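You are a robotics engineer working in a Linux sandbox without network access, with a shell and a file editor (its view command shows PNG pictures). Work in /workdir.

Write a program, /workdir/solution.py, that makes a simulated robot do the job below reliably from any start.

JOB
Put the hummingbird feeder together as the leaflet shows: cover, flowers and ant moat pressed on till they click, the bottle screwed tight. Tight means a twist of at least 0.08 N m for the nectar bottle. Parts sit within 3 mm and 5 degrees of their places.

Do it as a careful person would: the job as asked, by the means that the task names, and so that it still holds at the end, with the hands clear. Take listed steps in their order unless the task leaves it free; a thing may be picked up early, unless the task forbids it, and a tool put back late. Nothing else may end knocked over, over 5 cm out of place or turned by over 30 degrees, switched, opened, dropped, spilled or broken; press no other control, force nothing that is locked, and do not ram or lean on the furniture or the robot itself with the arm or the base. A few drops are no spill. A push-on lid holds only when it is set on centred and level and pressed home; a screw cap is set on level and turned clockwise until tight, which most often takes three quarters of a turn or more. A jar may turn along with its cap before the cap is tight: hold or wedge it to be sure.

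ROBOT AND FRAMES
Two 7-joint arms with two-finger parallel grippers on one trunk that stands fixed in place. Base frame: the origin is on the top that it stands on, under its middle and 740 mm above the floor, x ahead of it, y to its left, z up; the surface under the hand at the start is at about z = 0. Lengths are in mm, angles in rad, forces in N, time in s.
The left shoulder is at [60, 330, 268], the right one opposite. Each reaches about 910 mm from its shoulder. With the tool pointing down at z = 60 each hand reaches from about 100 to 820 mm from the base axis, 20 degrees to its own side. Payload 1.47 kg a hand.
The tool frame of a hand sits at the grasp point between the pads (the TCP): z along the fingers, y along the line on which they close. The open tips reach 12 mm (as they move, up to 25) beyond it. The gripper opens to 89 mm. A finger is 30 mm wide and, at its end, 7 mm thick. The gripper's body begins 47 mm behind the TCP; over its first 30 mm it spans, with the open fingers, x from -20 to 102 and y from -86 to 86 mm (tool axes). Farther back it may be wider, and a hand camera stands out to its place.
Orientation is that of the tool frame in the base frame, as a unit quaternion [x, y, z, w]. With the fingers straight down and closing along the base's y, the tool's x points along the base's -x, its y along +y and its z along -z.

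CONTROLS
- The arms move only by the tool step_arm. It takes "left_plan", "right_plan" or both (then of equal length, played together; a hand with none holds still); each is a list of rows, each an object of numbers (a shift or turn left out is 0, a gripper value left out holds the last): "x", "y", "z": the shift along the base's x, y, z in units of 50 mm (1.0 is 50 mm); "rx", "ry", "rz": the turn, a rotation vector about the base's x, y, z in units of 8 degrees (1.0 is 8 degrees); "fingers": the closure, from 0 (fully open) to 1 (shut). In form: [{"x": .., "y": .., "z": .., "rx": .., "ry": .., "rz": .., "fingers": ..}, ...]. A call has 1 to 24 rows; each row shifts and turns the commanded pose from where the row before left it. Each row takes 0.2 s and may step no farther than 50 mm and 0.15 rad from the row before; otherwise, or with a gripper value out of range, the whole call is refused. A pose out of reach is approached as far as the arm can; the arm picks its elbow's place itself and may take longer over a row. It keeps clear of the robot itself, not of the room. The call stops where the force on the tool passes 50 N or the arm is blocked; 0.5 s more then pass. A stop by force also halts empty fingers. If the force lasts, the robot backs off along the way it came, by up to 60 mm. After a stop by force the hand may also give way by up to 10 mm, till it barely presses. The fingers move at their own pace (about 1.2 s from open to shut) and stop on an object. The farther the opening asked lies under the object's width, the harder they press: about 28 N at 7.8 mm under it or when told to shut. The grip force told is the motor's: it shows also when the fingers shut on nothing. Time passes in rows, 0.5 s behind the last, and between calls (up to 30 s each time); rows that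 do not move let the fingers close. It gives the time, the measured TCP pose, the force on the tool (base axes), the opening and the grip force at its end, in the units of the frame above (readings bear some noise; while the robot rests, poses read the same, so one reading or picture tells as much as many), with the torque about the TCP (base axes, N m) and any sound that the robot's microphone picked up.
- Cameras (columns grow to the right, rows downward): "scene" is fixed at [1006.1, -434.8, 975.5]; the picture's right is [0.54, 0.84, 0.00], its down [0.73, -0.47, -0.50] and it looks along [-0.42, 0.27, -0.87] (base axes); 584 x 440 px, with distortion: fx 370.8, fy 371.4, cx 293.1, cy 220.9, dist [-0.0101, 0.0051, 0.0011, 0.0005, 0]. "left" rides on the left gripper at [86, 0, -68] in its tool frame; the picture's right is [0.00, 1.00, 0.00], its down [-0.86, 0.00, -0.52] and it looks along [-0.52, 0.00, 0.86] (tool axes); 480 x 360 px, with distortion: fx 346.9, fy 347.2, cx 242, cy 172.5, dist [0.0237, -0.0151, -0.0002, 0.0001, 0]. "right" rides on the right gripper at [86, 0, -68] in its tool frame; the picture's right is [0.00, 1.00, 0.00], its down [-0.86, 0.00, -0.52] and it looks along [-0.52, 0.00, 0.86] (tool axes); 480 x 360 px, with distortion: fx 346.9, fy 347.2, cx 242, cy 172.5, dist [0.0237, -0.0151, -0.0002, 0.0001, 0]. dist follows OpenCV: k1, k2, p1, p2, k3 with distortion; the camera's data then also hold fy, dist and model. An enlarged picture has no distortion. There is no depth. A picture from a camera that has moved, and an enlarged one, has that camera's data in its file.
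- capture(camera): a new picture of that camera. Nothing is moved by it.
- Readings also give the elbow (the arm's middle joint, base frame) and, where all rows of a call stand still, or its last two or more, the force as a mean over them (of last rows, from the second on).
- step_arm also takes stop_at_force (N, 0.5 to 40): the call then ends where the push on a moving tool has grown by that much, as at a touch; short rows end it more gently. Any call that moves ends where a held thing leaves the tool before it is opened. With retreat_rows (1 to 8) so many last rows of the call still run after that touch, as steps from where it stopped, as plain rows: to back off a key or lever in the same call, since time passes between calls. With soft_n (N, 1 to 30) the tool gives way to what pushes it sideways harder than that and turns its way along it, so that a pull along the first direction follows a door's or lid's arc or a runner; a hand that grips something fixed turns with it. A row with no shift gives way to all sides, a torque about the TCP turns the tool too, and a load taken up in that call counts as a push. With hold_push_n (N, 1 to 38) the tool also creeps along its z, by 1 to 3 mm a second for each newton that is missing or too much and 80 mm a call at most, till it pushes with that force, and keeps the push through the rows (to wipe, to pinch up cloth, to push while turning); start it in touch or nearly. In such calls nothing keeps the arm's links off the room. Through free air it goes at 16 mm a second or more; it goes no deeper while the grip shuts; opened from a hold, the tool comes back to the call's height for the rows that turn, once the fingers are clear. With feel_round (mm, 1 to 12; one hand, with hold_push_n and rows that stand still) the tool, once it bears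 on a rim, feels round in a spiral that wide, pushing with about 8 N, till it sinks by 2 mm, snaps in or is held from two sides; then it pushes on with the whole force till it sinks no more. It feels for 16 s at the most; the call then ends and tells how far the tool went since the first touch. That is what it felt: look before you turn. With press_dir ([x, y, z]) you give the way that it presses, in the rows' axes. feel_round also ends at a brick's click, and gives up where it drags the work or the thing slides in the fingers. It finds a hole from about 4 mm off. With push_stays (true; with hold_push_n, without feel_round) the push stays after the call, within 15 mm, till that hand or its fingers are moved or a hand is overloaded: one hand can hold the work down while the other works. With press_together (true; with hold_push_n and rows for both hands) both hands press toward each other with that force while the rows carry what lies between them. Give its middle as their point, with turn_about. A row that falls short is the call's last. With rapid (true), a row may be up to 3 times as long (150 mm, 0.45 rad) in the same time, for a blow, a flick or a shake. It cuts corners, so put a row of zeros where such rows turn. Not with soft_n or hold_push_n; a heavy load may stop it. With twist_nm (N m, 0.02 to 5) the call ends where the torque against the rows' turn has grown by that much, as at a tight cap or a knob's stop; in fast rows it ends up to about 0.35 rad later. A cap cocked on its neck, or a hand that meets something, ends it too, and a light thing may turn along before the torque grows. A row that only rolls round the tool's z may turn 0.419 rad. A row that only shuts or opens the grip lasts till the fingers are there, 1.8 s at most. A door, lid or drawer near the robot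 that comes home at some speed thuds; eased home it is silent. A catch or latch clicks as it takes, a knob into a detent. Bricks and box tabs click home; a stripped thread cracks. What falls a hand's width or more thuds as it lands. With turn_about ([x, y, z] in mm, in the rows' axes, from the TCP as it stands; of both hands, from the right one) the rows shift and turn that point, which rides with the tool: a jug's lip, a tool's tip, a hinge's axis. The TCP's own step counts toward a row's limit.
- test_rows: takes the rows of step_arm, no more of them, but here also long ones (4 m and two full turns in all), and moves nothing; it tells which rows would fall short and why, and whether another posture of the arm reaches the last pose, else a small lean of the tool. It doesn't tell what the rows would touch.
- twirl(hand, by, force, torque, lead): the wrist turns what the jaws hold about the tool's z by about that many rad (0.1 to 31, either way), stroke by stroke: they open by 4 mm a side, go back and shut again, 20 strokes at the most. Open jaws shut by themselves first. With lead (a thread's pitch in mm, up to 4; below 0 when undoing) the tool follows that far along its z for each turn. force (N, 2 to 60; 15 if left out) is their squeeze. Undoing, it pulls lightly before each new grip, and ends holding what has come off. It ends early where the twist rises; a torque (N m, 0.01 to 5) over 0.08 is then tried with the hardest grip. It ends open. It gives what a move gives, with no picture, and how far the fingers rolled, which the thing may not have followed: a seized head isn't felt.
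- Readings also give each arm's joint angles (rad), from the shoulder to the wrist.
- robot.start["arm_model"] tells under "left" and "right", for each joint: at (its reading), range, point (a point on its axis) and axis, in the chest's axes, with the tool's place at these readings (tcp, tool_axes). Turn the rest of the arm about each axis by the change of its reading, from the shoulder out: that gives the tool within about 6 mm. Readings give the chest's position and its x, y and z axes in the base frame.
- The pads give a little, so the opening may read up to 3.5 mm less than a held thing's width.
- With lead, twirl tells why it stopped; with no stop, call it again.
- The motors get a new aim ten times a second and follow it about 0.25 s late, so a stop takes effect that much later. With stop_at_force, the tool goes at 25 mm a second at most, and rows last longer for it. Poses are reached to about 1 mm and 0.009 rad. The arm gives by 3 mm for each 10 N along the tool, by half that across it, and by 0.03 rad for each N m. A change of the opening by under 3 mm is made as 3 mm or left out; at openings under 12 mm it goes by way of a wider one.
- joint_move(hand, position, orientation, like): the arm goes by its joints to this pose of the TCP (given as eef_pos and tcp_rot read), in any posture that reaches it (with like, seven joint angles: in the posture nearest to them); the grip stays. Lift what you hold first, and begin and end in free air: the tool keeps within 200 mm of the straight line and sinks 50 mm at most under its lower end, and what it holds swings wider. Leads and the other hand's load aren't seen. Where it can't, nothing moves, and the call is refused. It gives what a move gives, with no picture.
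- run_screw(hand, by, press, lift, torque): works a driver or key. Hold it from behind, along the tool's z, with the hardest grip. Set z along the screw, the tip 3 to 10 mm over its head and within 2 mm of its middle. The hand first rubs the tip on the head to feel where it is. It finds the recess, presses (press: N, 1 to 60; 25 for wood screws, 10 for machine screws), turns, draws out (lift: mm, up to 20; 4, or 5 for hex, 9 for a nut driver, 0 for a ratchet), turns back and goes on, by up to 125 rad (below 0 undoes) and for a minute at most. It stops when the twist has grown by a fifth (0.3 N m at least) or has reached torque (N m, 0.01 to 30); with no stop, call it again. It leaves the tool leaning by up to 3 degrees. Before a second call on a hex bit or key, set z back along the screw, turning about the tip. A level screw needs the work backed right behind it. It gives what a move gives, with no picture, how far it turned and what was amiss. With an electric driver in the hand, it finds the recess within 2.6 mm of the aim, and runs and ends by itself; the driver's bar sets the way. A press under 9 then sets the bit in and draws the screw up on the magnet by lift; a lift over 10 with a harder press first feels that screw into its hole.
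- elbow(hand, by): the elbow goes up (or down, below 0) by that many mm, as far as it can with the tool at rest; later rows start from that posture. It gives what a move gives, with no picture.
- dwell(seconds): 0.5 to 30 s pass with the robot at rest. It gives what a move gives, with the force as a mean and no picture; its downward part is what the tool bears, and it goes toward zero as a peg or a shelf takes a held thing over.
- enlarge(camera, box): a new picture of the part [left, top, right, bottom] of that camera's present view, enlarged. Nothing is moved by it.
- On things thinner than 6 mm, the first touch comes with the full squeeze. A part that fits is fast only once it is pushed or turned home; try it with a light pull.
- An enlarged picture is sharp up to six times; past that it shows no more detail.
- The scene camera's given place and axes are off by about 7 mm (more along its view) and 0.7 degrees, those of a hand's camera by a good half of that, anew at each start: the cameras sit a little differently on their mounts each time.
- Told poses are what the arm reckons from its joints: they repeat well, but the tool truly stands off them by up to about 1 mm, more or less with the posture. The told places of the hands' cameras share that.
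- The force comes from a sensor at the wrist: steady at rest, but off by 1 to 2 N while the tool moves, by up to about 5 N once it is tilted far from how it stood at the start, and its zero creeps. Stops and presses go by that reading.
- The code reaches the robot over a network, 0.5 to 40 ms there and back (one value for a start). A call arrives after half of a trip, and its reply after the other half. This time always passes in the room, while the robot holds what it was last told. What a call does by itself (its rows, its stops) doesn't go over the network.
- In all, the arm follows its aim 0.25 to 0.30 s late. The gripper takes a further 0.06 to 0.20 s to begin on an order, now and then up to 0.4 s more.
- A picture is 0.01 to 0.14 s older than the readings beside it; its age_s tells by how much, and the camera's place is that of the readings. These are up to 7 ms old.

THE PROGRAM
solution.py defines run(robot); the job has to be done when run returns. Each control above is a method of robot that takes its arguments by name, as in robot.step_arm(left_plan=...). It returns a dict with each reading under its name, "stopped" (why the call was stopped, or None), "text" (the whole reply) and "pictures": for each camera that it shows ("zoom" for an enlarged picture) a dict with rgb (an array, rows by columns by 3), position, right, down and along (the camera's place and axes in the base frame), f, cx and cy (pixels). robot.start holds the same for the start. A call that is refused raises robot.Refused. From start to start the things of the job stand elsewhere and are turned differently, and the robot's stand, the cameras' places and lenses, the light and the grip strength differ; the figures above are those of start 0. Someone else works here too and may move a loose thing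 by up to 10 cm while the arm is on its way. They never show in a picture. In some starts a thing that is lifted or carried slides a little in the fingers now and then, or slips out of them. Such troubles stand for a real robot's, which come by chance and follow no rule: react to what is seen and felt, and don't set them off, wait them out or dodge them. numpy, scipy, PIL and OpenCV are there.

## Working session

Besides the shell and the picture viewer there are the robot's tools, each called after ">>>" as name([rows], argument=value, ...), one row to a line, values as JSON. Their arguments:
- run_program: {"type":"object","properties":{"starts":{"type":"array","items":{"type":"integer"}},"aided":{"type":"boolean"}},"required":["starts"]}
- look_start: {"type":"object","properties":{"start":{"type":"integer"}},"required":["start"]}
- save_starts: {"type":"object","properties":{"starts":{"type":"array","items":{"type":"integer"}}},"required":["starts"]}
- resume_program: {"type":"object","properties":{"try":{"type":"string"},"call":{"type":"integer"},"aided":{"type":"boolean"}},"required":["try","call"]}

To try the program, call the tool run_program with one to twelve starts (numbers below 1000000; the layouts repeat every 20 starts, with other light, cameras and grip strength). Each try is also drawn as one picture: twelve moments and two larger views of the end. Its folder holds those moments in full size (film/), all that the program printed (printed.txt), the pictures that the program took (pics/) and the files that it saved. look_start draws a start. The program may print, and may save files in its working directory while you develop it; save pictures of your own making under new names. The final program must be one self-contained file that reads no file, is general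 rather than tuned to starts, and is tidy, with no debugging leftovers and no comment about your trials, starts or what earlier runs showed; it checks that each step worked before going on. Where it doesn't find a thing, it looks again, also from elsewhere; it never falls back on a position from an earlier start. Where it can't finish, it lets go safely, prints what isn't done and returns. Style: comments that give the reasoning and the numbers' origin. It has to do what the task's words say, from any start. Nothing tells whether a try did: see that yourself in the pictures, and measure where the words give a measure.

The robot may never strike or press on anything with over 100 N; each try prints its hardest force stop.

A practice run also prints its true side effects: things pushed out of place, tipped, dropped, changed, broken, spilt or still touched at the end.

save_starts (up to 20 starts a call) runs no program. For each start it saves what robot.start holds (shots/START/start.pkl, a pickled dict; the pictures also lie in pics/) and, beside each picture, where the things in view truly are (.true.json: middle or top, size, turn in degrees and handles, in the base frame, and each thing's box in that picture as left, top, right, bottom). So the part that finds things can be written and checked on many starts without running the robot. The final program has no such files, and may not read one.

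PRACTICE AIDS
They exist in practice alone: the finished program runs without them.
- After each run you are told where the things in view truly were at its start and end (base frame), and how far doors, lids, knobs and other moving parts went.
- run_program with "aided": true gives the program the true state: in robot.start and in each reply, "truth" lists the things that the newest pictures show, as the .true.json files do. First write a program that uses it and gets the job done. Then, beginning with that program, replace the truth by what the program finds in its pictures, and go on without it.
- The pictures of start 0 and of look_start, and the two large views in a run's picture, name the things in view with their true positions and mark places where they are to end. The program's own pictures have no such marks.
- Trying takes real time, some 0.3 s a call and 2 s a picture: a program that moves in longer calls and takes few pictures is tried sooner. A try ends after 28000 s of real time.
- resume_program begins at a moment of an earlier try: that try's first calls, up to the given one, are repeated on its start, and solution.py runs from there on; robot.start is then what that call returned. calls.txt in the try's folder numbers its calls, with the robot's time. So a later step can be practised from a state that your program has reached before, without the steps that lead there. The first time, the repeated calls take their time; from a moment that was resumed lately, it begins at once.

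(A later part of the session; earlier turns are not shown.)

```bash
cd /workdir && wc -l src/*.py && ls dev exp && cat build.sh
```

```text
    99 src/10_base.py
   321 src/20_arm.py
   137 src/30_view.py
   114 src/32_shapes.py
   117 src/33_kinds.py
   130 src/34_fit.py
   263 src/36_find.py
   279 src/40_rig.py
   348 src/50_table.py
   607 src/60_job.py
  2415 total
dev:
arm_overlay.py
b1.py
b2.py
b3.py
ba.py
ba1.py
ba2.py
c1.py
c2.py
c3.py
c4.py
carve.py
data.py
dims.json
e1.py
e2.py
e3.py
e4.py
f1.py
fake.py
fall.sh
flt.py
fuzz.py
g1.py
g2.npy
g2.py
g3.py
g4.py
g5.py
h1.py
h2.py
layouts.pkl
layouts0.pkl
lg.sh
m1.py
mk1.py
mounts.pkl
ov.py
show.py
src_016
src_017
src_026
src_027
sub.py
sv1.py
sv2.py
t.py
t2.py
t_bas.py
t_bd.py
t_blk.py
t_blk2.py
t_col.py
t_fwd.py
t_guard.py
t_leg.py
t_plan.py
t_r.py
t_rec.py
t_site.py
t_st.py
t_sv.py
t_v.py
tall3.pkl
vw.py

exp:
base.py
dev.py
e1.py
e10.py
e11.py
e12.py
e13.py
e2.py
e3.py
e4.py
e5.py
e6.py
e7.py
e8.py
e9.py
head.py
#!/bin/bash
# build.sh [extra.py ...]: solution.py = src/*.py + extras
cd /workdir && cat src/*.py "$@" > solution.py && python3 -m py_compile solution.py
```

```bash
cd /workdir && cat src/10_base.py src/20_arm.py
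```

```text
"""Assembles the hummingbird feeder in the leaflet's order: ring, cover, flowers, bottle, moat.

Lengths are mm and angles rad. A pose is a pair (position, 3x3 rotation) in the base frame.
"""
from contextlib import suppress
from dataclasses import dataclass, replace
from functools import cached_property
from itertools import product

import cv2
import numpy as np
from scipy.spatial.transform import Rotation

X, Y, Z = np.eye(3)
HANDS = ('left', 'right')
DOWN = np.diag([-1.0, 1.0, -1.0])  # fingers down, closing along y, camera on the robot's side
OPEN = 89.0
TALL = 75.0  # no part stands this high on the table


class Failed(Exception):
    """A step did not work; it may be tried again."""


class NoWay(Failed):
    """No clear posture or path was found."""


class Missing(Failed):
    """A part was sought in vain."""


def vec(*values):
    return np.array(values, float)


def unit(v):
    return v / (np.linalg.norm(v, axis=-1, keepdims=True) + 1e-12)


def length(v):
    return float(np.linalg.norm(v))


def turn(rotvec):
    return Rotation.from_rotvec(rotvec).as_matrix()


def turn_between(start, end):
    return Rotation.from_matrix(end @ start.T).as_rotvec()


def heading(angle):
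    return vec(np.cos(angle), np.sin(angle), 0)


def azimuth(v):
    return float(np.arctan2(v[1], v[0]))


def angle_between(a, b):
    return float(np.arccos(np.clip(unit(a) @ unit(b), -1, 1)))


def swing(a, b):
    """The smallest rotation that takes direction a to direction b."""
    axis = np.cross(a, b)
    if length(axis) < 1e-9:
        axis = np.cross(a, X if abs(a[0]) < 0.9 else Y)
    return turn(unit(axis) * angle_between(a, b))


def around(count, start=0.0):
    return start + np.arange(count) * 2 * np.pi / count


COMPASS = np.array([heading(angle) for angle in around(16)])


def compose(a, b):
    return a[0] + a[1] @ b[0], a[1] @ b[1]


def invert(a):
    return -a[1].T @ a[0], a[1].T


def shifted(pose, by):
    return pose[0] + by, pose[1]


def best_of(fits):
    return max(fits, key=lambda each: each[1])


def tip_reach(width):
    """How far the finger tips stand beyond the TCP: they swing on 55 mm links, from 12 mm
    when open to 25 mm when nearly shut."""
    return np.sqrt(55.0 ** 2 - (width / 2 - 9.0) ** 2) - 30.0


# ---------------------------------------------------------------- arm model and path planning

# The chain of robot.start["arm_model"] with all joints turned back to zero: joints 1, 3, 5, 7
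# turn about their link's z, the others about y. The left arm counts the z joints backward.
SHOULDER = {'left': vec(60, 330, 268), 'right': vec(60, -330, 268)}
SENSE = {'left': vec(-1, 1, -1, 1, -1, 1, -1), 'right': np.ones(7)}
LINKS = np.array([[0, 0, 0], [0, 0, 0], [0, 0, 293], [52.5, 0, 0], [-77.5, 0, 342.5], [0, 0, 0],
                  [-76, 0, 97]])
FLANGE_TO_TCP = 149.8
# The joints' ranges less 0.1 rad. Joint 4 also stays bent: the arm does not stretch fully.
JOINT_LOW = vec(-2.95, -1.92, -2.95, 0.73, -2.95, -1.56, -2.95)
JOINT_HIGH = vec(2.95, 1.96, 2.95, 3.06, 2.95, 3.0, 2.95)
ELBOW_SWINGS = (0, 0.5, -0.5, 1.0, -1.0, 1.5, -1.5)

# Balls that fill the left arm's outline as the scene camera shows it: link, x, y, z, radius.
# The right arm is its mirror image.
ARM_BALLS = np.array([
    (0, 0, 0, -240, 62), (0, 0, 0, -170, 50), (0, 0, 0, -115, 50), (0, 0, 0, -60, 50),
    (0, 0, 10, 0, 55), (1, 0, -80, 0, 56), (1, 0, -76, 65, 53), (1, 0, -55, 125, 50),
    (1, 0, 0, 150, 48), (2, 0, 0, -90, 48), (2, 25, 0, -45, 48), (2, 52, -10, 0, 54),
    (3, 0, 76, 0, 54), (3, -35, 70, 45, 51), (3, -70, 55, 95, 47), (3, -77, 0, 115, 46),
    (3, -77, 0, 170, 43), (4, 0, 0, -120, 43), (4, 0, 45, -70, 40), (4, 0, 58, 0, 47),
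    (5, 0, -20, 0, 47), (5, -76, 0, -5, 49), (5, -76, 0, 45, 47), (5, -76, 0, 90, 45)], float)
ARM_LINK = ARM_BALLS[:, 0].astype(int)
# The robot's camera mast on the base origin: foot, bracket, backward-leaning tube and head.
MAST_BALLS = np.array(
    [(0, 0, 20, 50), (0, 0, 60, 44), (30, 0, 100, 34), (-30, 0, 100, 36), (-80, 0, 100, 36),
     (-130, 0, 800, 85)] + [(-10 - 0.254 * h, 0, 110 + h, 26) for h in range(0, 640, 35)], float)
# The robot itself keeps the fingers 85 mm from the axes of the arms' feet.
FOOT_GUARDS = np.array([(*at[:2], z, 78.5) for at in SHOULDER.values() for z in (5, 35, 65, 95)])
NO_BALLS = np.zeros((0, 4))


def hand_balls(width):
    """Balls (x, y, z, radius) that fill the gripper and its camera, in the tool frame."""
    tip, half = tip_reach(width), width / 2
    balls = [(45, 0, -105, 16), (66, 0, -90, 14), (86, 0, -73, 23)]
    for side in (-1, 1):
        balls += [(0, 14 * side, -122, 40), (0, 18 * side, -84, 38),
                  (0, side * (38 + half * 0.6), tip - 70, 20), (0, side * (half + 20), tip - 46, 17)]
        for x in (-11.5, 0, 11.5):
            balls += [(x, side * (half + 3.5), tip - up, 3.7) for up in (3.7, 12, 22)]
        balls += [(0, side * (half + 7), tip - up, 8) for up in (16, 28)]
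    return np.array(balls, float)


def chain(hand, joints):
    """Origins and rotations of the seven links for a batch of joint vectors."""
    joints = np.atleast_2d(joints) * SENSE[hand]
    at = np.tile(SHOULDER[hand], (len(joints), 1))
    rot = np.tile(np.eye(3), (len(joints), 1, 1))
    origins, rotations = [], []
    for i in range(7):
        at = at + rot @ LINKS[i]
        c, s = np.cos(joints[:, i, None]), np.sin(joints[:, i, None])
        x, y, z = rot[..., 0], rot[..., 1], rot[..., 2]
        rot = np.stack([c * x - s * z, y, s * x + c * z] if i % 2 else
                       [c * x + s * y, c * y - s * x, z], -1)
        origins.append(at)
        rotations.append(rot)
    return np.stack(origins, 1), np.stack(rotations, 1)


def tool_of(origins, rotations):
    return origins[:, 6] + rotations[:, 6, :, 2] * FLANGE_TO_TCP, rotations[:, 6] * vec(-1, -1, 1)


def tool_at(hand, joints):
    position, rotation = tool_of(*chain(hand, joints))
    return position[0], rotation[0]


def arm_centres(hand, origins, rotations):
    offsets = ARM_BALLS[:, 1:4] * vec(1, np.sign(SHOULDER[hand][1]), 1)
    return origins[:, ARM_LINK] + np.einsum('nmij,mj->nmi', rotations[:, ARM_LINK], offsets)


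def placed(balls, positions, rotations):
    return positions[:, None] + np.einsum('nij,mj->nmi', rotations, balls[:, :3])


def robot_balls(hand, joints, width):
    links = chain(hand, joints)
    gripper = hand_balls(width)
    return np.vstack([np.c_[arm_centres(hand, *links)[0], ARM_BALLS[:, 4]],
                      np.c_[placed(gripper, *tool_of(*links))[0], gripper[:, 3]]])


def first_postures(hand, positions, rotations, swings, flips):
    """Closed-form postures that ignore the wrist's 76 mm offset; Newton steps finish them."""
    wrist = positions - rotations[:, :, 2] * (FLANGE_TO_TCP + 97) - SHOULDER[hand]
    far = np.clip(np.linalg.norm(wrist, axis=1), 170, 620)
    bend = 0.4 + np.arccos((far ** 2 - 297.7 ** 2 - 351.2 ** 2) / (2 * 297.7 * 351.2))
    out = 52.5 - 77.5 * np.cos(bend) + 342.5 * np.sin(bend)
    vx, vy = out * np.cos(swings), out * np.sin(swings)
    vz = 293 + 77.5 * np.sin(bend) + 342.5 * np.cos(bend)
    lean = np.arccos(np.clip(wrist[:, 2] / np.hypot(vx, vz), -0.95, 0.95)) - np.arctan2(vx, vz)
    joints = np.zeros((len(wrist), 7))
    joints[:, 0] = (np.arctan2(wrist[:, 1], wrist[:, 0])
                    - np.arctan2(vy, np.cos(lean) * vx + np.sin(lean) * vz))
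    joints[:, 1], joints[:, 2], joints[:, 3] = lean, swings, bend
    rest = chain(hand, joints * SENSE[hand])[1][:, 3].transpose(0, 2, 1) @ (rotations * vec(-1, -1, 1))
    joints[:, 4] = np.arctan2(flips * rest[:, 1, 2], flips * rest[:, 0, 2])
    joints[:, 5] = flips * np.arccos(np.clip(rest[:, 2, 2], -1, 1))
    joints[:, 6] = np.arctan2(flips * rest[:, 2, 1], -flips * rest[:, 2, 0])
    return joints * SENSE[hand]


def solve_joints(hand, positions, rotations, joints):
    """Damped Newton steps with joint 3, the elbow's swing, held. Also says which rows arrived."""
    joints, moving = joints.copy(), [0, 1, 3, 4, 5, 6]
    arrived, todo = np.zeros(len(joints), bool), np.arange(len(joints))
    for _ in range(25):
        origins, links = chain(hand, joints[todo])
        at, rot = tool_of(origins, links)
        error = np.c_[(positions[todo] - at) / 300, 0.5 * np.cross(rot, rotations[todo], axis=1).sum(2)]
        done = (np.abs(error).max(1) < 2e-4) & ((rot * rotations[todo]).sum((1, 2)) > 2.9)
        arrived[todo[done]] = True
        axes = np.stack([links[:, i, :, 2 - i % 2] * SENSE[hand][i] for i in moving], 1)
        slope = np.concatenate([np.cross(axes, at[:, None] - origins[:, moving]) / 300, axes], 2)
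        step = np.linalg.solve(slope @ slope.transpose(0, 2, 1) + 1e-3 * np.eye(6),
                               slope @ error[..., None])[..., 0]
        step *= np.minimum(1, 0.4 / (np.abs(step).max(1, keepdims=True) + 1e-9))
        todo, step = todo[~done], step[~done]
        if not len(todo):
            break
        joints[np.ix_(todo, moving)] += step
    joints = (joints + np.pi) % (2 * np.pi) - np.pi
    return joints, arrived & (joints > JOINT_LOW).all(1) & (joints < JOINT_HIGH).all(1)


def bulges(hand, start, end):
    """Whether the tool strays far on a straight leg in joint space. From 200 mm aside or 50 mm down
    the robot takes a way of its own instead, which does not mind the room."""
    places = tool_of(*chain(hand, np.linspace(start, end, 25)))[0]
    aside = np.linalg.norm(places[:, None] - np.linspace(places[0], places[-1], 25), axis=-1).min(1)
    return aside.max() > 130 or places[:, 2].min() < places[[0, -1], 2].min() - 30


def ball_gaps(centres, radii, others):
    """Least gap of each row of balls to a fixed set of balls."""
    squares = ((centres ** 2).sum(-1)[..., None] - 2 * centres @ others[:, :3].T
               + (others[:, :3] ** 2).sum(-1))
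    return ((np.sqrt(np.maximum(squares, 0)) - others[:, 3]).min(-1) - radii).min(-1)


class Space:
    """What one arm must keep clear of, with its present opening and load.

    Things on the table are upright columns (x, y, radius, top). Walls are not measured: the arm
    stays inside a fence drawn round the places that are known to be free. Gaps come in three
    rows: to the table with what lies low on it, to what stands tall, and to the robot itself."""

    def __init__(self, hand, width, columns, fixed, free_discs, load, barred):
        self.hand, self.columns, self.fixed, self.barred = hand, columns, fixed, barred
        self.gripper = np.vstack([hand_balls(width), load])
        self.fence = (free_discs[:, :2] @ COMPASS[:, :2].T + free_discs[:, 2:]).max(0)

    def room_gaps(self, centres, radii):
        """The first two rows of gaps, for each single ball."""
        floor = np.minimum(centres[..., 2], (self.fence - centres @ COMPASS.T).min(-1)) - radii
        gaps = np.stack([floor, np.full(floor.shape, 99.0)])
        for tall, row in enumerate(gaps):
            columns = self.columns[(self.columns[:, 3] > TALL) == tall].astype('f4')
            low = centres[..., 2] - radii < columns[:, 3].max(initial=-99) + 40
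            if len(columns) and low.any():
                at = centres[low].astype('f4')
                beside = np.hypot(at[:, :1] - columns[:, 0], at[:, 1:2] - columns[:, 1]) - columns[:, 2]
                above = at[:, 2:] - columns[:, 3]
                near = np.where((beside > 0) & (above > 0), np.hypot(beside, above),
                                np.maximum(beside, above)).min(1)
                row[low] = np.minimum(row[low], near - np.broadcast_to(radii, low.shape)[low])
        return gaps

    def overlaps(self, positions, rotations):
        """How deep the tool and its load stand in things, summed over their balls."""
        gaps = self.room_gaps(placed(self.gripper, positions, rotations), self.gripper[:, 3])
        return np.maximum(-gaps.min(0), 0).sum(-1)

    def tool_gaps(self, positions, rotations):
        centres, radii = placed(self.gripper, positions, rotations), self.gripper[:, 3]
        to_robot = ball_gaps(centres, radii, np.vstack([self.fixed, FOOT_GUARDS])) - 8
        return np.vstack([self.room_gaps(centres, radii).min(-1), to_robot])

    def way_gaps(self, positions, rotations, least):
        """The tool's smallest gap on each way: at its stops, then between them, till it is under least."""
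        count, stops = positions.shape[:2]
        gaps = np.full(count, np.inf)
        for share, stop in product((0, 0.5, 0.25, 0.75), range(stops)):
            open_ = gaps >= least
            if open_.any() and (stop or not share):
                at = (1 - share) * positions[open_, stop] + share * positions[open_, stop - 1]
                gaps[open_] = np.minimum(gaps[open_], self.tool_gaps(at, rotations[open_, stop]).min(0))
        return gaps

    def arm_gaps(self, joints):
        """The links' gaps, less 8 mm for the rough model."""
        links = chain(self.hand, joints)
        centres, radii = arm_centres(self.hand, *links), ARM_BALLS[:, 4]
        to_room = self.room_gaps(centres[:, ARM_LINK > 1], radii[ARM_LINK > 1]).min(-1)
        for posture in self.barred:  # each bars 0.25 rad round it
            to_room[1] = np.minimum(to_room[1], 200 * np.abs(joints - posture)[:, :6].max(1) - 42)
        to_robot = ball_gaps(centres[:, ARM_LINK > 0], radii[ARM_LINK > 0], self.fixed)
        outer = np.concatenate([centres[:, ARM_LINK > 3], placed(self.gripper, *tool_of(*links))], 1)
        sizes = np.r_[radii[ARM_LINK > 3], self.gripper[:, 3]]
        for pick, own in ((slice(None), ARM_LINK < 2), (slice(-len(self.gripper), None), ARM_LINK == 3)):
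            apart = np.linalg.norm(outer[:, pick, None] - centres[:, None, own], axis=-1) - radii[own]
            to_robot = np.minimum(to_robot, (apart.min(-1) - sizes[pick]).min(-1))
        return np.vstack([to_room, to_robot]) - 8

    def gaps(self, joints):
        return np.minimum(self.arm_gaps(joints), self.tool_gaps(*tool_of(*chain(self.hand, joints))))

    def postures(self, ways, now=None, least_gap=0.0):
        """For ways (equally long lists of poses, gone through in straight lines) the cost and the
        first joint vector of the best posture of each; the cost is infinite where none is clear.
        The cost favours room to spare, a raised elbow, joints off their ends and little travel."""
        positions = np.array([[pose[0] for pose in way] for way in ways])
        rotations = np.array([[pose[1] for pose in way] for way in ways])
        count, stops = positions.shape[:2]
        costs, best = np.full(count, np.inf), np.zeros((count, 7))
        room = self.way_gaps(positions, rotations, least_gap)
        wrists = positions - rotations[..., 2] * (FLANGE_TO_TCP + 97) - SHOULDER[self.hand]
        usable = (room >= least_gap) & (np.linalg.norm(wrists, axis=-1).max(1) < 720)
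        way, swings, flips = (grid.ravel() for grid in np.meshgrid(np.flatnonzero(usable), ELBOW_SWINGS,
                                                                  (1.0, -1.0), indexing='ij'))
        if not len(way):
            return costs, best
        first = joints = first_postures(self.hand, positions[way, 0], rotations[way, 0], swings, flips)
        cost = 0.5 * swings ** 2 + 0.6 * (flips < 0) + 0.12 * np.clip(8 - room[way], 0, None)
        for stop in range(stops):
            reached, good = solve_joints(self.hand, positions[way, stop], rotations[way, stop], joints)
            if stop:
                good &= np.abs(reached - joints).max(1) < 1.0
            way, cost, joints = way[good], cost[good], reached[good]
            first = first[good] if stop else joints
            if not len(way):
                return costs, best
            gaps = self.arm_gaps(joints).min(0)
            spare = np.minimum(joints - JOINT_LOW, JOINT_HIGH - joints).min(1)
            strain = 0.05 * np.clip(25 - gaps, 0, None) + 4 * np.clip(0.25 - spare, 0, None)
            cost = cost + np.where(gaps > 0, strain / stops, np.inf)
        if now is not None:
            travel = np.abs(first - now)
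            cost = cost + 0.2 * travel.max(1) + 0.05 * travel.sum(1)
        for i in np.argsort(-cost):
            costs[way[i]], best[way[i]] = cost[i], first[i]
        return costs, best

    def path(self, start, goal, trail, spare, search):
        """Joint vectors whose straight joint-space legs are clear by spare mm, or None. It tries
        the direct way, ways over the top and back along the trail; with search set, any way."""
        at_ends = self.gaps(np.array([start, goal])).T[..., None]
        # The robot's own way strays some mm from such a leg, and what is tall is easily upset.
        spares = spare * vec(1, 2.2, 1)[:, None]

        def free_share(a, b):
            steps = np.linspace(a, b, int(np.abs(b - a) @ vec(30, 30, 20, 20, 12, 12, 6)) + 3)
            # Right beside an end that itself has less to spare, less will do.
            wanted = np.minimum(spares, np.minimum(*(
                gaps - 3 + 1.7 * spares * np.abs(steps - end).max(1)
                for gaps, end in zip(at_ends, (start, goal)))))
            for i in range(0, len(steps), 20):
                clear = (self.gaps(steps[i:i + 20]) >= wanted[:, i:i + 20]).all(0)
                if not clear.all():
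                    return max(i + clear.argmin() - 1, 0) / (len(steps) - 1)
            return 1.0

        def raised(joints, by):
            at, rotation = tool_at(self.hand, joints)
            higher, good = solve_joints(self.hand, (at + by * Z)[None], rotation[None], joints[None])
            return list(higher[good])

        def shortened(nodes):
            legs, i = [], 0
            while i < len(nodes) - 1:
                i = next((j for j in range(len(nodes) - 1, i, -1)
                          if free_share(nodes[i], nodes[j]) == 1), None)
                if i is None:
                    return None
                legs.append(nodes[i])
            return legs

        if search:
            nodes = grown_path(start, goal, free_share)
            return nodes and shortened(nodes)
        for by, back in ((40, []), (110, []), (220, []), (110, trail[::-1])):
            legs = shortened([start] + raised(start, by) + back + raised((start + goal) / 2, by)
                             + raised(goal, by) + [goal])
            if legs:
                return legs
        return None


def grown_path(start, goal, free_share):
    """Grows a tree from each end, one toward random postures and the other after it, till they
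    meet. free_share(a, b) tells how much of the way from a to b is clear."""
    random = np.random.default_rng(0)
    low = np.maximum(np.minimum(start, goal) - 0.9, JOINT_LOW)
    high = np.minimum(np.maximum(start, goal) + 0.9, JOINT_HIGH)
    trees = [[start]], [[goal]]  # each node is kept as the whole branch that leads to it

    def grow(tree, aim, most):
        branch = min(tree, key=lambda each: length(each[-1] - aim))
        step = (aim - branch[-1]) * min(1, most / (length(aim - branch[-1]) + 1e-9))
        share = free_share(branch[-1], branch[-1] + step)
        if share == 1 or share * length(step) > 0.05:
            tree.append(branch + [branch[-1] + share * step])
        return tree[-1][-1]

    for round_ in range(300):
        leader, follower = trees[round_ % 2], trees[1 - round_ % 2]
        aim = random.uniform(low, high)
        if round_ % 6 > 1:  # mostly plain postures, with the elbow up and the fingers down
            aim[[2, 4, 5]] = 0, 0, np.clip(np.pi - aim[1] - aim[3], JOINT_LOW[5], JOINT_HIGH[5])
        reached = grow(leader, aim, 0.8)
        if length(grow(follower, reached, np.inf) - reached) < 1e-6:
            return trees[0][-1] + trees[1][-1][-2::-1]
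    return None
```

```bash
cd /workdir && cp -r src dev/src_028pre && cat src/30_view.py src/32_shapes.py src/33_kinds.py
```

```text
# ---------------------------------------------------------------- pictures

# A hand camera's nominal place and axes (right, down, along) in its tool frame.
CAMERA_MOUNT = vec(86.6, 0, -67.5), turn(-0.5437 * Y) @ turn(np.pi / 2 * Z)
NO_CORRECTION = np.zeros(3), np.eye(3)


def told_pose(picture):
    axes = np.c_[picture['right'], picture['down'], picture['along']]
    return np.array(picture['position'], float), Rotation.from_matrix(axes).as_matrix()


def outline_of(pixels):
    """Indices of the convex hull's corners, clockwise on the screen."""
    return cv2.convexHull(pixels.astype('f4'), returnPoints=False)[:, 0]


def fill(mask, pixels):
    cv2.fillConvexPoly(mask, np.round(np.clip(pixels[outline_of(pixels)], -3e4, 3e4)).astype('i4'), 1)


class View:
    """One picture, freed of distortion, with the robot as it stood. The scene camera has no hand."""

    def __init__(self, picture, balls, hand=None, correction=NO_CORRECTION, mount=NO_CORRECTION, width=OPEN):
        self.hand, self.balls, self.width, self.colours = hand, balls, width, {}
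        self.far = np.inf  # the distance of what it was taken for; nothing behind that can hide it
        self.told = told_pose(picture)
        self.tool = compose(self.told, invert(mount))
        self.at, self.axes = compose(self.told, correction)
        self.focal = vec(picture['f'], picture.get('fy', picture['f']))
        self.middle = vec(picture['cx'], picture['cy'])
        self.rgb = np.asarray(picture['rgb'], 'u1')
        self.size = np.array(self.rgb.shape[1::-1])
        if np.any(picture.get('dist', 0)):
            maps = cv2.initUndistortRectifyMap(self.lens(), np.array(picture['dist'], float), None,
                                               self.lens(), tuple(self.size), cv2.CV_32FC1)
            self.rgb = cv2.remap(self.rgb, *maps, cv2.INTER_CUBIC, borderMode=cv2.BORDER_REPLICATE)

    def lens(self):
        return np.vstack([np.c_[np.diag(self.focal), self.middle], Z])

    def depth(self, points):
        return (points - self.at) @ self.axes[:, 2]

    def project(self, points):
        local = (points - self.at) @ self.axes
        return local[..., :2] / np.maximum(local[..., 2:], 5) * self.focal + self.middle

    def rays(self, pixels):
        flat = (np.asarray(pixels) - self.middle) / self.focal
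        return np.concatenate([flat, np.ones(flat.shape[:-1] + (1,))], -1) @ self.axes.T

    def ground(self, pixels, height):
        rays = self.rays(pixels)
        return self.at + rays * (height - self.at[2]) / np.minimum(rays[..., 2:], -0.02)

    def pixels_per_mm(self, point):
        return self.focal[0] / max(self.depth(point), 20)

    def sample(self, image, pixels):
        pixels = pixels.astype('f4')
        return cv2.remap(image, pixels[..., 0], pixels[..., 1], cv2.INTER_LINEAR, borderMode=cv2.BORDER_REPLICATE)

    def shows(self, points, margin=3):
        """Whether points lie in the picture and off the robot."""
        pixels = self.project(points)
        inside = ((pixels >= margin) & (pixels < self.size - 1 - margin)).all(-1)
        column, row = np.moveaxis(np.where(inside[..., None], np.round(pixels), 0).astype(int), -1, 0)
        return inside & (self.robot_mask[row, column] == 0)

    @cached_property
    def robot_mask(self):
        """Where the robot may be. The camera's own fingers are drawn exactly, the rest as balls."""
        mask = np.zeros(self.rgb.shape[:2], 'u1')
        for piece in fingers_shape(self.width).pieces if self.hand else ():
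            fill(mask, self.project(self.tool[0] + piece @ self.tool[1].T))
        grow = 2 * int(0.7 * self.pixels_per_mm(self.tool[0])) + 3
        mask = cv2.dilate(mask, np.ones((grow, grow), 'u1'))
        balls = [MAST_BALLS] + [self.balls[hand][:8 if hand == self.hand else None] for hand in HANDS]
        for *centre, radius in np.vstack(balls):
            if radius + 10 < self.depth(centre) < self.far + radius / 2:
                ring = circle(radius, 0, 12) @ swing(Z, centre - self.at).T
                fill(mask, self.project(centre + ring))
        return mask

    @cached_property
    def logs(self):
        """Log colours, in which a colour cast is a mere offset. The 12 tames the grain in the dark."""
        return np.log(cv2.GaussianBlur(self.rgb.astype('f4'), (0, 0), 0.8) + 12)

    @cached_property
    def unbleached(self):
        """Near zero where all three channels are almost full, so that pale tints are lost."""
        return np.clip((250 - np.exp(self.logs.min(-1))) / 50, 0.02, 1) ** 2

    def tints(self, logs):
        """Magenta against green, and green against blue, both zero on the grey that prevails."""
        mix = np.array([[1, 0], [-2, 1], [1, -1]], 'f4')
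        grey = (np.abs(self.logs @ mix) < (0.2, 0.35)).all(-1) & (self.logs[..., 1] > np.log(60))
        tints = logs @ mix
        return np.moveaxis(tints - (np.median(tints[grey], axis=0) if grey.sum() > 500 else 0), -1, 0)

    def yellowness(self):
        """Strong light bleaches yellow to the tint of wood. So the camera's squeeze of the
        highlights is undone, and brightness counts too, by weights that part the two best."""
        logs = self.logs - np.log(277 - np.exp(self.logs))
        magenta, yellow = self.tints(logs)
        return np.minimum(1.2 * yellow - 1.05 * magenta + 0.7 * logs[..., 1] - 1.3, 2 * yellow - 0.3)

    def colour(self, name):
        """How much each pixel looks like a colour, from 0 to 1. The divisors are what the palest,
        gleaming spots of a thing of that colour still reach."""
        if name not in self.colours:
            magenta, yellow = self.tints(self.logs)
            light = self.logs.max(-1)
            dark = np.percentile(light, 80) - light
            self.colours[name] = np.clip({
                'dark': lambda: dark / 3,
                'red': lambda: magenta / 0.6,
                'yellow': self.yellowness,
                'pink': lambda: magenta / 0.12 * (magenta < 0.7) * (yellow > -0.2) * (dark < 1),
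                'wood': lambda: (magenta + 2 * yellow - 0.1) / 0.3 * (magenta < 0.1),
                'grey': lambda: (np.abs(magenta) < 0.12) * (np.abs(yellow) < 0.2) * 1.0,
            }[name](), 0, 1).astype('f4')
        return self.colours[name]

    def hide(self, shape, pose, margin=1.5, before=None):
        """Takes what a thing covers out of the picture: all of it, or its pieces before a point."""
        for piece in shape.screens:
            points = pose[0] + piece @ pose[1].T
            middle = points.mean(0)
            if self.depth(middle) > 20 and (before is None or (
                    points[:, 2].max() > before[2] + 3 and (middle - before)[:2] @ (self.at - before)[:2] > 0)):
                fill(self.robot_mask, self.project(points + margin * unit(points - middle)))


# ---------------------------------------------------------------- the parts' shapes

def circle(radius, z, count=48):
    angles = around(count)
    return np.c_[radius * np.cos(angles), radius * np.sin(angles), np.full(count, float(z))]


def lathe(profile, count=48):
    """The corner points of a convex body of revolution, from (radius, height) pairs."""
    return np.vstack([circle(radius, z, count) for radius, z in profile])


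def slab(half_width, y_range, end, corner):
    """A finger's plate: 45 mm long up to its end, where the corners are rounded."""
    rim = [(half_width - corner * (1 - np.cos(a)), end - corner * (1 - np.sin(a)))
           for a in np.linspace(0, np.pi / 2, 4)] + [(half_width, end - 45)]
    return np.array([(side * x, y, z) for x, z in rim for side in (-1, 1) for y in y_range])


def plank(start, end):
    """A length of the drying board, which is 70 mm wide and 12 mm thick."""
    return np.array(list(product(np.linspace(start, end, 12), (-35, 35), (0, 12))))


def hoop(inner, outer, low, high):
    """A ring as 24 convex lengths."""
    corners = np.stack([circle(radius, z, 24) for radius in (inner, outer) for z in (low, high)], 1)
    return list(np.concatenate([corners, np.roll(corners, 1, 0)], 1))


class Shape:
    """A thing as convex pieces, in a frame at its foot with z up as it sits in the feeder.

    Holes are dark discs that face up, each with the pieces that can hide it. Stripes are thin red
    circles. Wires take room, but hardly show. Screens are what is opaque of an open thing."""

    def __init__(self, colour, pieces, holes=(), stripes=(), wires=(), screens=()):
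        self.colour, self.pieces, self.holes, self.stripes = colour, pieces, holes, stripes
        self.solids = pieces + list(wires)
        self.screens = screens or self.solids
        self.points = np.vstack(self.solids)
        self.centre = Z * (self.points[:, 2].min() + self.points[:, 2].max()) / 2
        self.size = 2 * np.linalg.norm(self.points - self.centre, axis=1).max()

    def middle(self, pose):
        return pose[0] + pose[1] @ self.centre

    def lowest(self, pose):
        return float(pose[0][2] + (self.points @ pose[1][2]).min())

    def standing(self, rotation, at, floor=0.0):
        """The pose with this rotation whose middle is over a place and that touches the floor."""
        pose = at - rotation @ self.centre, rotation
        return shifted(pose, (floor - self.lowest(pose)) * Z)

    def columns(self, pose):
        """Upright columns (x, y, radius, top) that hold the shape: a row of them for each piece."""
        columns = []
        for piece in self.solids:
            points = pose[0] + piece @ pose[1].T
            middle, (long, wide), angle = cv2.minAreaRect(points[:, :2].astype('f4'))
            along = heading(np.radians(angle + 90 * (wide > long)))[:2]
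            half, radius = abs(long - wide) / 2, min(long, wide) / 2
            columns += [(*(middle + along * step), radius, points[:, 2].max())
                        for step in np.linspace(-half, half, 1 + round(4 * half / max(radius, 4)))]
        return np.array(columns)

    @cached_property
    def balls(self):
        """Small balls spread over the outline, to stand for the thing while it is carried."""
        radius, chosen = 1 + self.size / 30, [self.points[0]]
        apart = np.linalg.norm(self.points - chosen[0], axis=1)
        while apart.max() > 4.5 * radius:
            chosen.append(self.points[apart.argmax()])
            apart = np.minimum(apart, np.linalg.norm(self.points - chosen[-1], axis=1))
        chosen = np.array(chosen)
        return np.c_[chosen - radius * unit(chosen - self.centre), np.full(len(chosen), radius)]


def fingers_shape(width):
    """Both fingers in the tool frame: rubber pad, steel plate and the block behind it."""
    tip, half = tip_reach(width), width / 2
    return Shape('dark', [piece * vec(1, side, 1) for side in (-1, 1) for piece in (
        slab(14.6, (half, half + 1.9), tip - 0.7, 2.6), slab(15.8, (half + 1.9, half + 7), tip + 0.3, 3.3),
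        slab(7.1, (half + 7, half + 14.4), tip - 9.2, 2))])


# All sizes were measured by fitting these shapes to close-ups from many sides.
PORTS = [42.9 * heading(a) for a in around(4)]
PETALS = [8.4 * heading(a) for a in around(5)]
BASIN = Shape('red', [lathe([(49, 0), (64.3, 14), (64.3, 18.4)]), lathe([(58.85, 18), (58.85, 38.4)])])
RING = Shape('dark', [lathe([(87.6, 9.2), (90, 11.5), (90, 15.9), (87.6, 18.2)], 72),
                      lathe([(64.5, 0), (64.5, 11)])],
             screens=hoop(83, 90, 9.5, 18) + hoop(60, 64.5, 0, 11))
COVER = Shape('red', [lathe([(63.05, 0), (63.05, 13)]), lathe([(19, 13), (19, 30)], 24)]
              + [port + lathe([(9.5, 13), (9.5, 24)], 16) for port in PORTS],
              holes=[(circle(13.95, 28.55), ())] + [(port + circle(4.8, 22.9, 24), (1,)) for port in PORTS])
FLOWER = Shape('yellow', [lathe([(3.9, 0), (4.65, 1), (4.65, 9)], 16),
                          lathe([(7.25, 11), (7.25, 21.3), (5, 24.7)], 20)]
               + [petal + lathe([(7.05, 9.1), (7.05, 11.1)], 24) for petal in PETALS],
               holes=[(circle(1.78, 24.7, 16), ())])
BOTTLE = Shape('pink', [lathe([(13.75, 0), (13.75, 20)], 24),
                        lathe([(13.75, 20), (27, 40), (27, 101), (20, 106.5)]),
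                        lathe([(20, 106.5), (20, 118.8), (19, 120)], 32)],
               stripes=[circle(27.1, z) for z in (55.2, 70.2, 85.2)])
MOAT = Shape('red', [lathe([(23.9, 0), (23.9, 15.8)]), lathe([(26.95, 15.8), (26.95, 35.9)])],
             wires=[lathe([(10, 36), (10, 50), (4, 56)], 12)])
SOCKETS = np.array([x * X for x in (-46, 16, 78, 140)])
BOARD = Shape('wood', [plank(-172.5, 172.5), lathe([(9, 12), (9, 55)], 16) - 129 * X]
              + [socket + lathe([(11, 12), (11, 24)], 16) for socket in SOCKETS],
              holes=[(socket + circle(4.8, 23, 16), ()) for socket in SOCKETS],
              wires=[plank(-172.5, -156), plank(156, 172.5)])  # so that columns fill its corners


# ---------------------------------------------------------------- what is known of each kind of part

@dataclass(eq=False)
class Grip:
    """A way to hold a part: tool poses in the part's frame that differ by a turn about its axis."""
    poses: list
    width: float  # what the jaws read on the part
    opening: float  # to come and go with
    cost: float
    seats: bool = True  # whether the part can be put into the feeder so


def side_grips(width, opening, low, tilts, radius=0.0, deeper=0.0, short=None, best=0.0, cost=0.0,
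               seats=True, yaws=24):
    """Jaws that close square to the part's axis, at a radius from it. The fingers' lowest corner is
    at height low and short of the axis. A tilt above zero leans them with the camera underneath."""
    grips = []
    for tilt in tilts:
        along = np.sin(tilt) * X - np.cos(tilt) * Z
        # The more the fingers lean, the nearer to the axis their lowest corner has to come.
        before = max(15 * (1 - abs(tilt) / 0.7), -4) if short is None else short
        tips = vec(np.sign(tilt) * (15 * abs(np.cos(tilt)) - before), radius, low + 15 * abs(np.sin(tilt)))
        pose = tips + (deeper - tip_reach(width)) * along, np.c_[np.cross(Y, along), Y, along]
        poses = [compose((np.zeros(3), turn(yaw * Z)), pose) for yaw in around(yaws)]
        grips.append(Grip(poses, width, opening, cost + 1.5 * abs(tilt - best), seats))
    return grips


def edge_grips():
    """Only the fingers' edge on a flower's bud, 3 to 5 mm of it: for one that stands by an arm."""
    return [grip for tilt, low, short in ((0.25, 10.8, 22), (0.35, 11.6, 17), (0.5, 11.9, 12))
            for grip in side_grips(13.8, 21, low, both_ways(tilt), short=short, cost=4, seats=False, yaws=48)]


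def petal_grips():
    """Jaws across a flower's two side petals. They pass outside all of it, so the fingers may come
    from any side of that line: straight down on it as it lies, or aslant to turn it over."""
    grips = []
    for angle, cost in ((1.53, 0.0), (0.72, 1.0), (2.16, 1.0)):
        along = vec(-np.sin(angle), 0, -np.cos(angle))
        at = vec(2.6, 0, 10.1) + (4.5 - tip_reach(29.3)) * along
        grips += [Grip([(at, np.c_[np.cross(side, along), side, along])], 29.3, 41, cost, False) for side in (Y, -Y)]
    return grips


def rough_grips(tilt):
    """Jaws round all of a flower that lies at a tilt, at any heading: to get it out of a corner.
    For the tightest corners the fingers lean far over, or take it with their edge."""
    table = invert(FLOWER.standing(leaning(tilt, [0])[0], np.zeros(3)))
    grips = (side_grips(28, 41, 2.5, [0] + both_ways(0.45, 0.85, 1.2), cost=4, seats=False)
             + side_grips(28, 37, 2.5, both_ways(0.25), short=21, cost=6, seats=False))
    return [replace(grip, poses=[compose(table, pose) for pose in grip.poses]) for grip in grips]


def leaning(tilt, yaws):
    """Rotations that tip a part over by tilt, its x axis upward, toward each of the yaws."""
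    return [turn(yaw * Z) @ turn(-tilt * Y) for yaw in yaws]


def both_ways(*tilts):
    return [side * tilt for tilt in tilts for side in (1, -1)]


@dataclass(eq=False)
class Kind:
    name: str
    shape: Shape
    pattern: list  # how it looks from above, as bands for TopView.places
    rests: list  # for each way in which it can lie, its rotations at several yaws
    grips: list = ()
    lay: tuple = (0.0,)  # the tilts at which it is handier than as it lay, the best first
    back: float = 55.0  # how far the fingers draw back to be clear of it
    seat: float = 0.0  # the height of its foot in the finished feeder
    entry: float = 0.0  # how far above its seat it first meets the feeder
    loose: float = 0.0  # how far above its seat it stops till it is pressed or screwed
    tamp: tuple = ()  # the opening and the height at which the finger tips can bear on its top
    snags: list = ()  # columns on it that the fingers must miss
    half: float = 0.0  # half the length of its pattern's middle line
    tries: int = 3  # how many of the best-covering yaws are worth a fit
    enough: float = 0.55  # the share of its contour that shows that it is there


UPRIGHT = [[np.eye(3)]]
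# A flower stands on either end, or lies on its petals and its stem (41 degrees) or bud (124).
FLOWER_RESTS = [[rotation @ turn(roll * Z) for rotation in leaning(tilt, around(yaws)) for roll in around(15)[:3]]
                for tilt, yaws in ((0, 1), (0.72, 16), (2.16, 16), (np.pi, 1))]
DISC = [('red', 0, 55, 1), ('red', 70, 82, -1)]
KINDS = {kind.name: kind for kind in (
    # Seen from above, only the dark hole in its middle tells the cover from the basin.
    Kind('basin', BASIN, DISC + [('dark', 0, 11, -0.3)], UPRIGHT,
         side_grips(5.5, 22, 23, [0] + both_ways(0.35, 0.6), radius=57.5)),
    Kind('ring', RING, [('dark', 80, 91, 1), ('dark', 100, 112, -1), ('dark', 20, 50, -1)], UPRIGHT,
         side_grips(8, 19, 7, [0] + both_ways(0.35, 0.6), radius=86.5), seat=18.4, entry=20,
         snags=[(*r * heading(a)[:2], 3, 16) for a in around(6) for r in (68, 74, 80)]),
    Kind('cover', COVER, DISC, [leaning(0, around(24)[:6])],
         side_grips(38.8, 50, 15, [0] + both_ways(0.4, 0.7, 1.0)), seat=30, entry=8.5, loose=2.3,
         tamp=(20, 30), tries=6, snags=[(*port[:2], 9.5, 24) for port in PORTS]),
    Kind('flower', FLOWER, [('yellow', 0, 11, 1), ('yellow', 20, 30, -0.7)], FLOWER_RESTS,
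         side_grips(13.8, 25, 13.2, [0] + both_ways(0.25, 0.5, 0.75), best=0.25)
         + side_grips(13.8, 21, 16, [0] + both_ways(0.5), best=0.25, cost=1)
         + side_grips(13.8, 21, 13.2, both_ways(1.1), cost=3, seats=False)
         + edge_grips() + petal_grips() + rough_grips(0.72) + rough_grips(2.16),
         lay=(0, 0.9), seat=45, entry=9, loose=1.5, tamp=(0, 24.7), enough=0.65),
    # The bottle goes in only with the camera on the neck's side, where it sees neck and boss.
    Kind('bottle', BOTTLE, [('pink', 0, 22, 1), ('pink', 36, 46, -1)], 
         [leaning(np.pi / 2 + lean, around(20)) for lean in (0, 0.2, -0.2)],
         side_grips(53.6, 72, 52, (0.8, 1.05), deeper=3)
         + side_grips(53.6, 72, 52, both_ways(np.pi / 2, 1.2, 1.95, 2.3), deeper=3, seats=False)
         + side_grips(27.5, 38, -12, both_ways(np.pi / 2, 1.95, 2.3), deeper=3, cost=4, seats=False)
         + side_grips(53.6, 64, 78, both_ways(np.pi / 2, 1.2, 0.8, 0.5), deeper=3, cost=4, seats=False),
         lay=(), back=85, seat=44.5, entry=15.5, loose=8.5, half=25, tries=4, enough=0.6),
    Kind('moat', MOAT, [('red', 0, 24, 1), ('red', 36, 48, -1)], UPRIGHT + [leaning(np.pi / 2, around(12))],
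         side_grips(54.5, 70, 17, [0] + both_ways(0.4, 0.8, 1.1)), seat=152, entry=12.5, loose=1.5, tamp=(0, 56)),
    Kind('board', BOARD, [('wood', 0, 32, 1), ('wood', 42, 56, -1)], UPRIGHT, half=137),
)}
```

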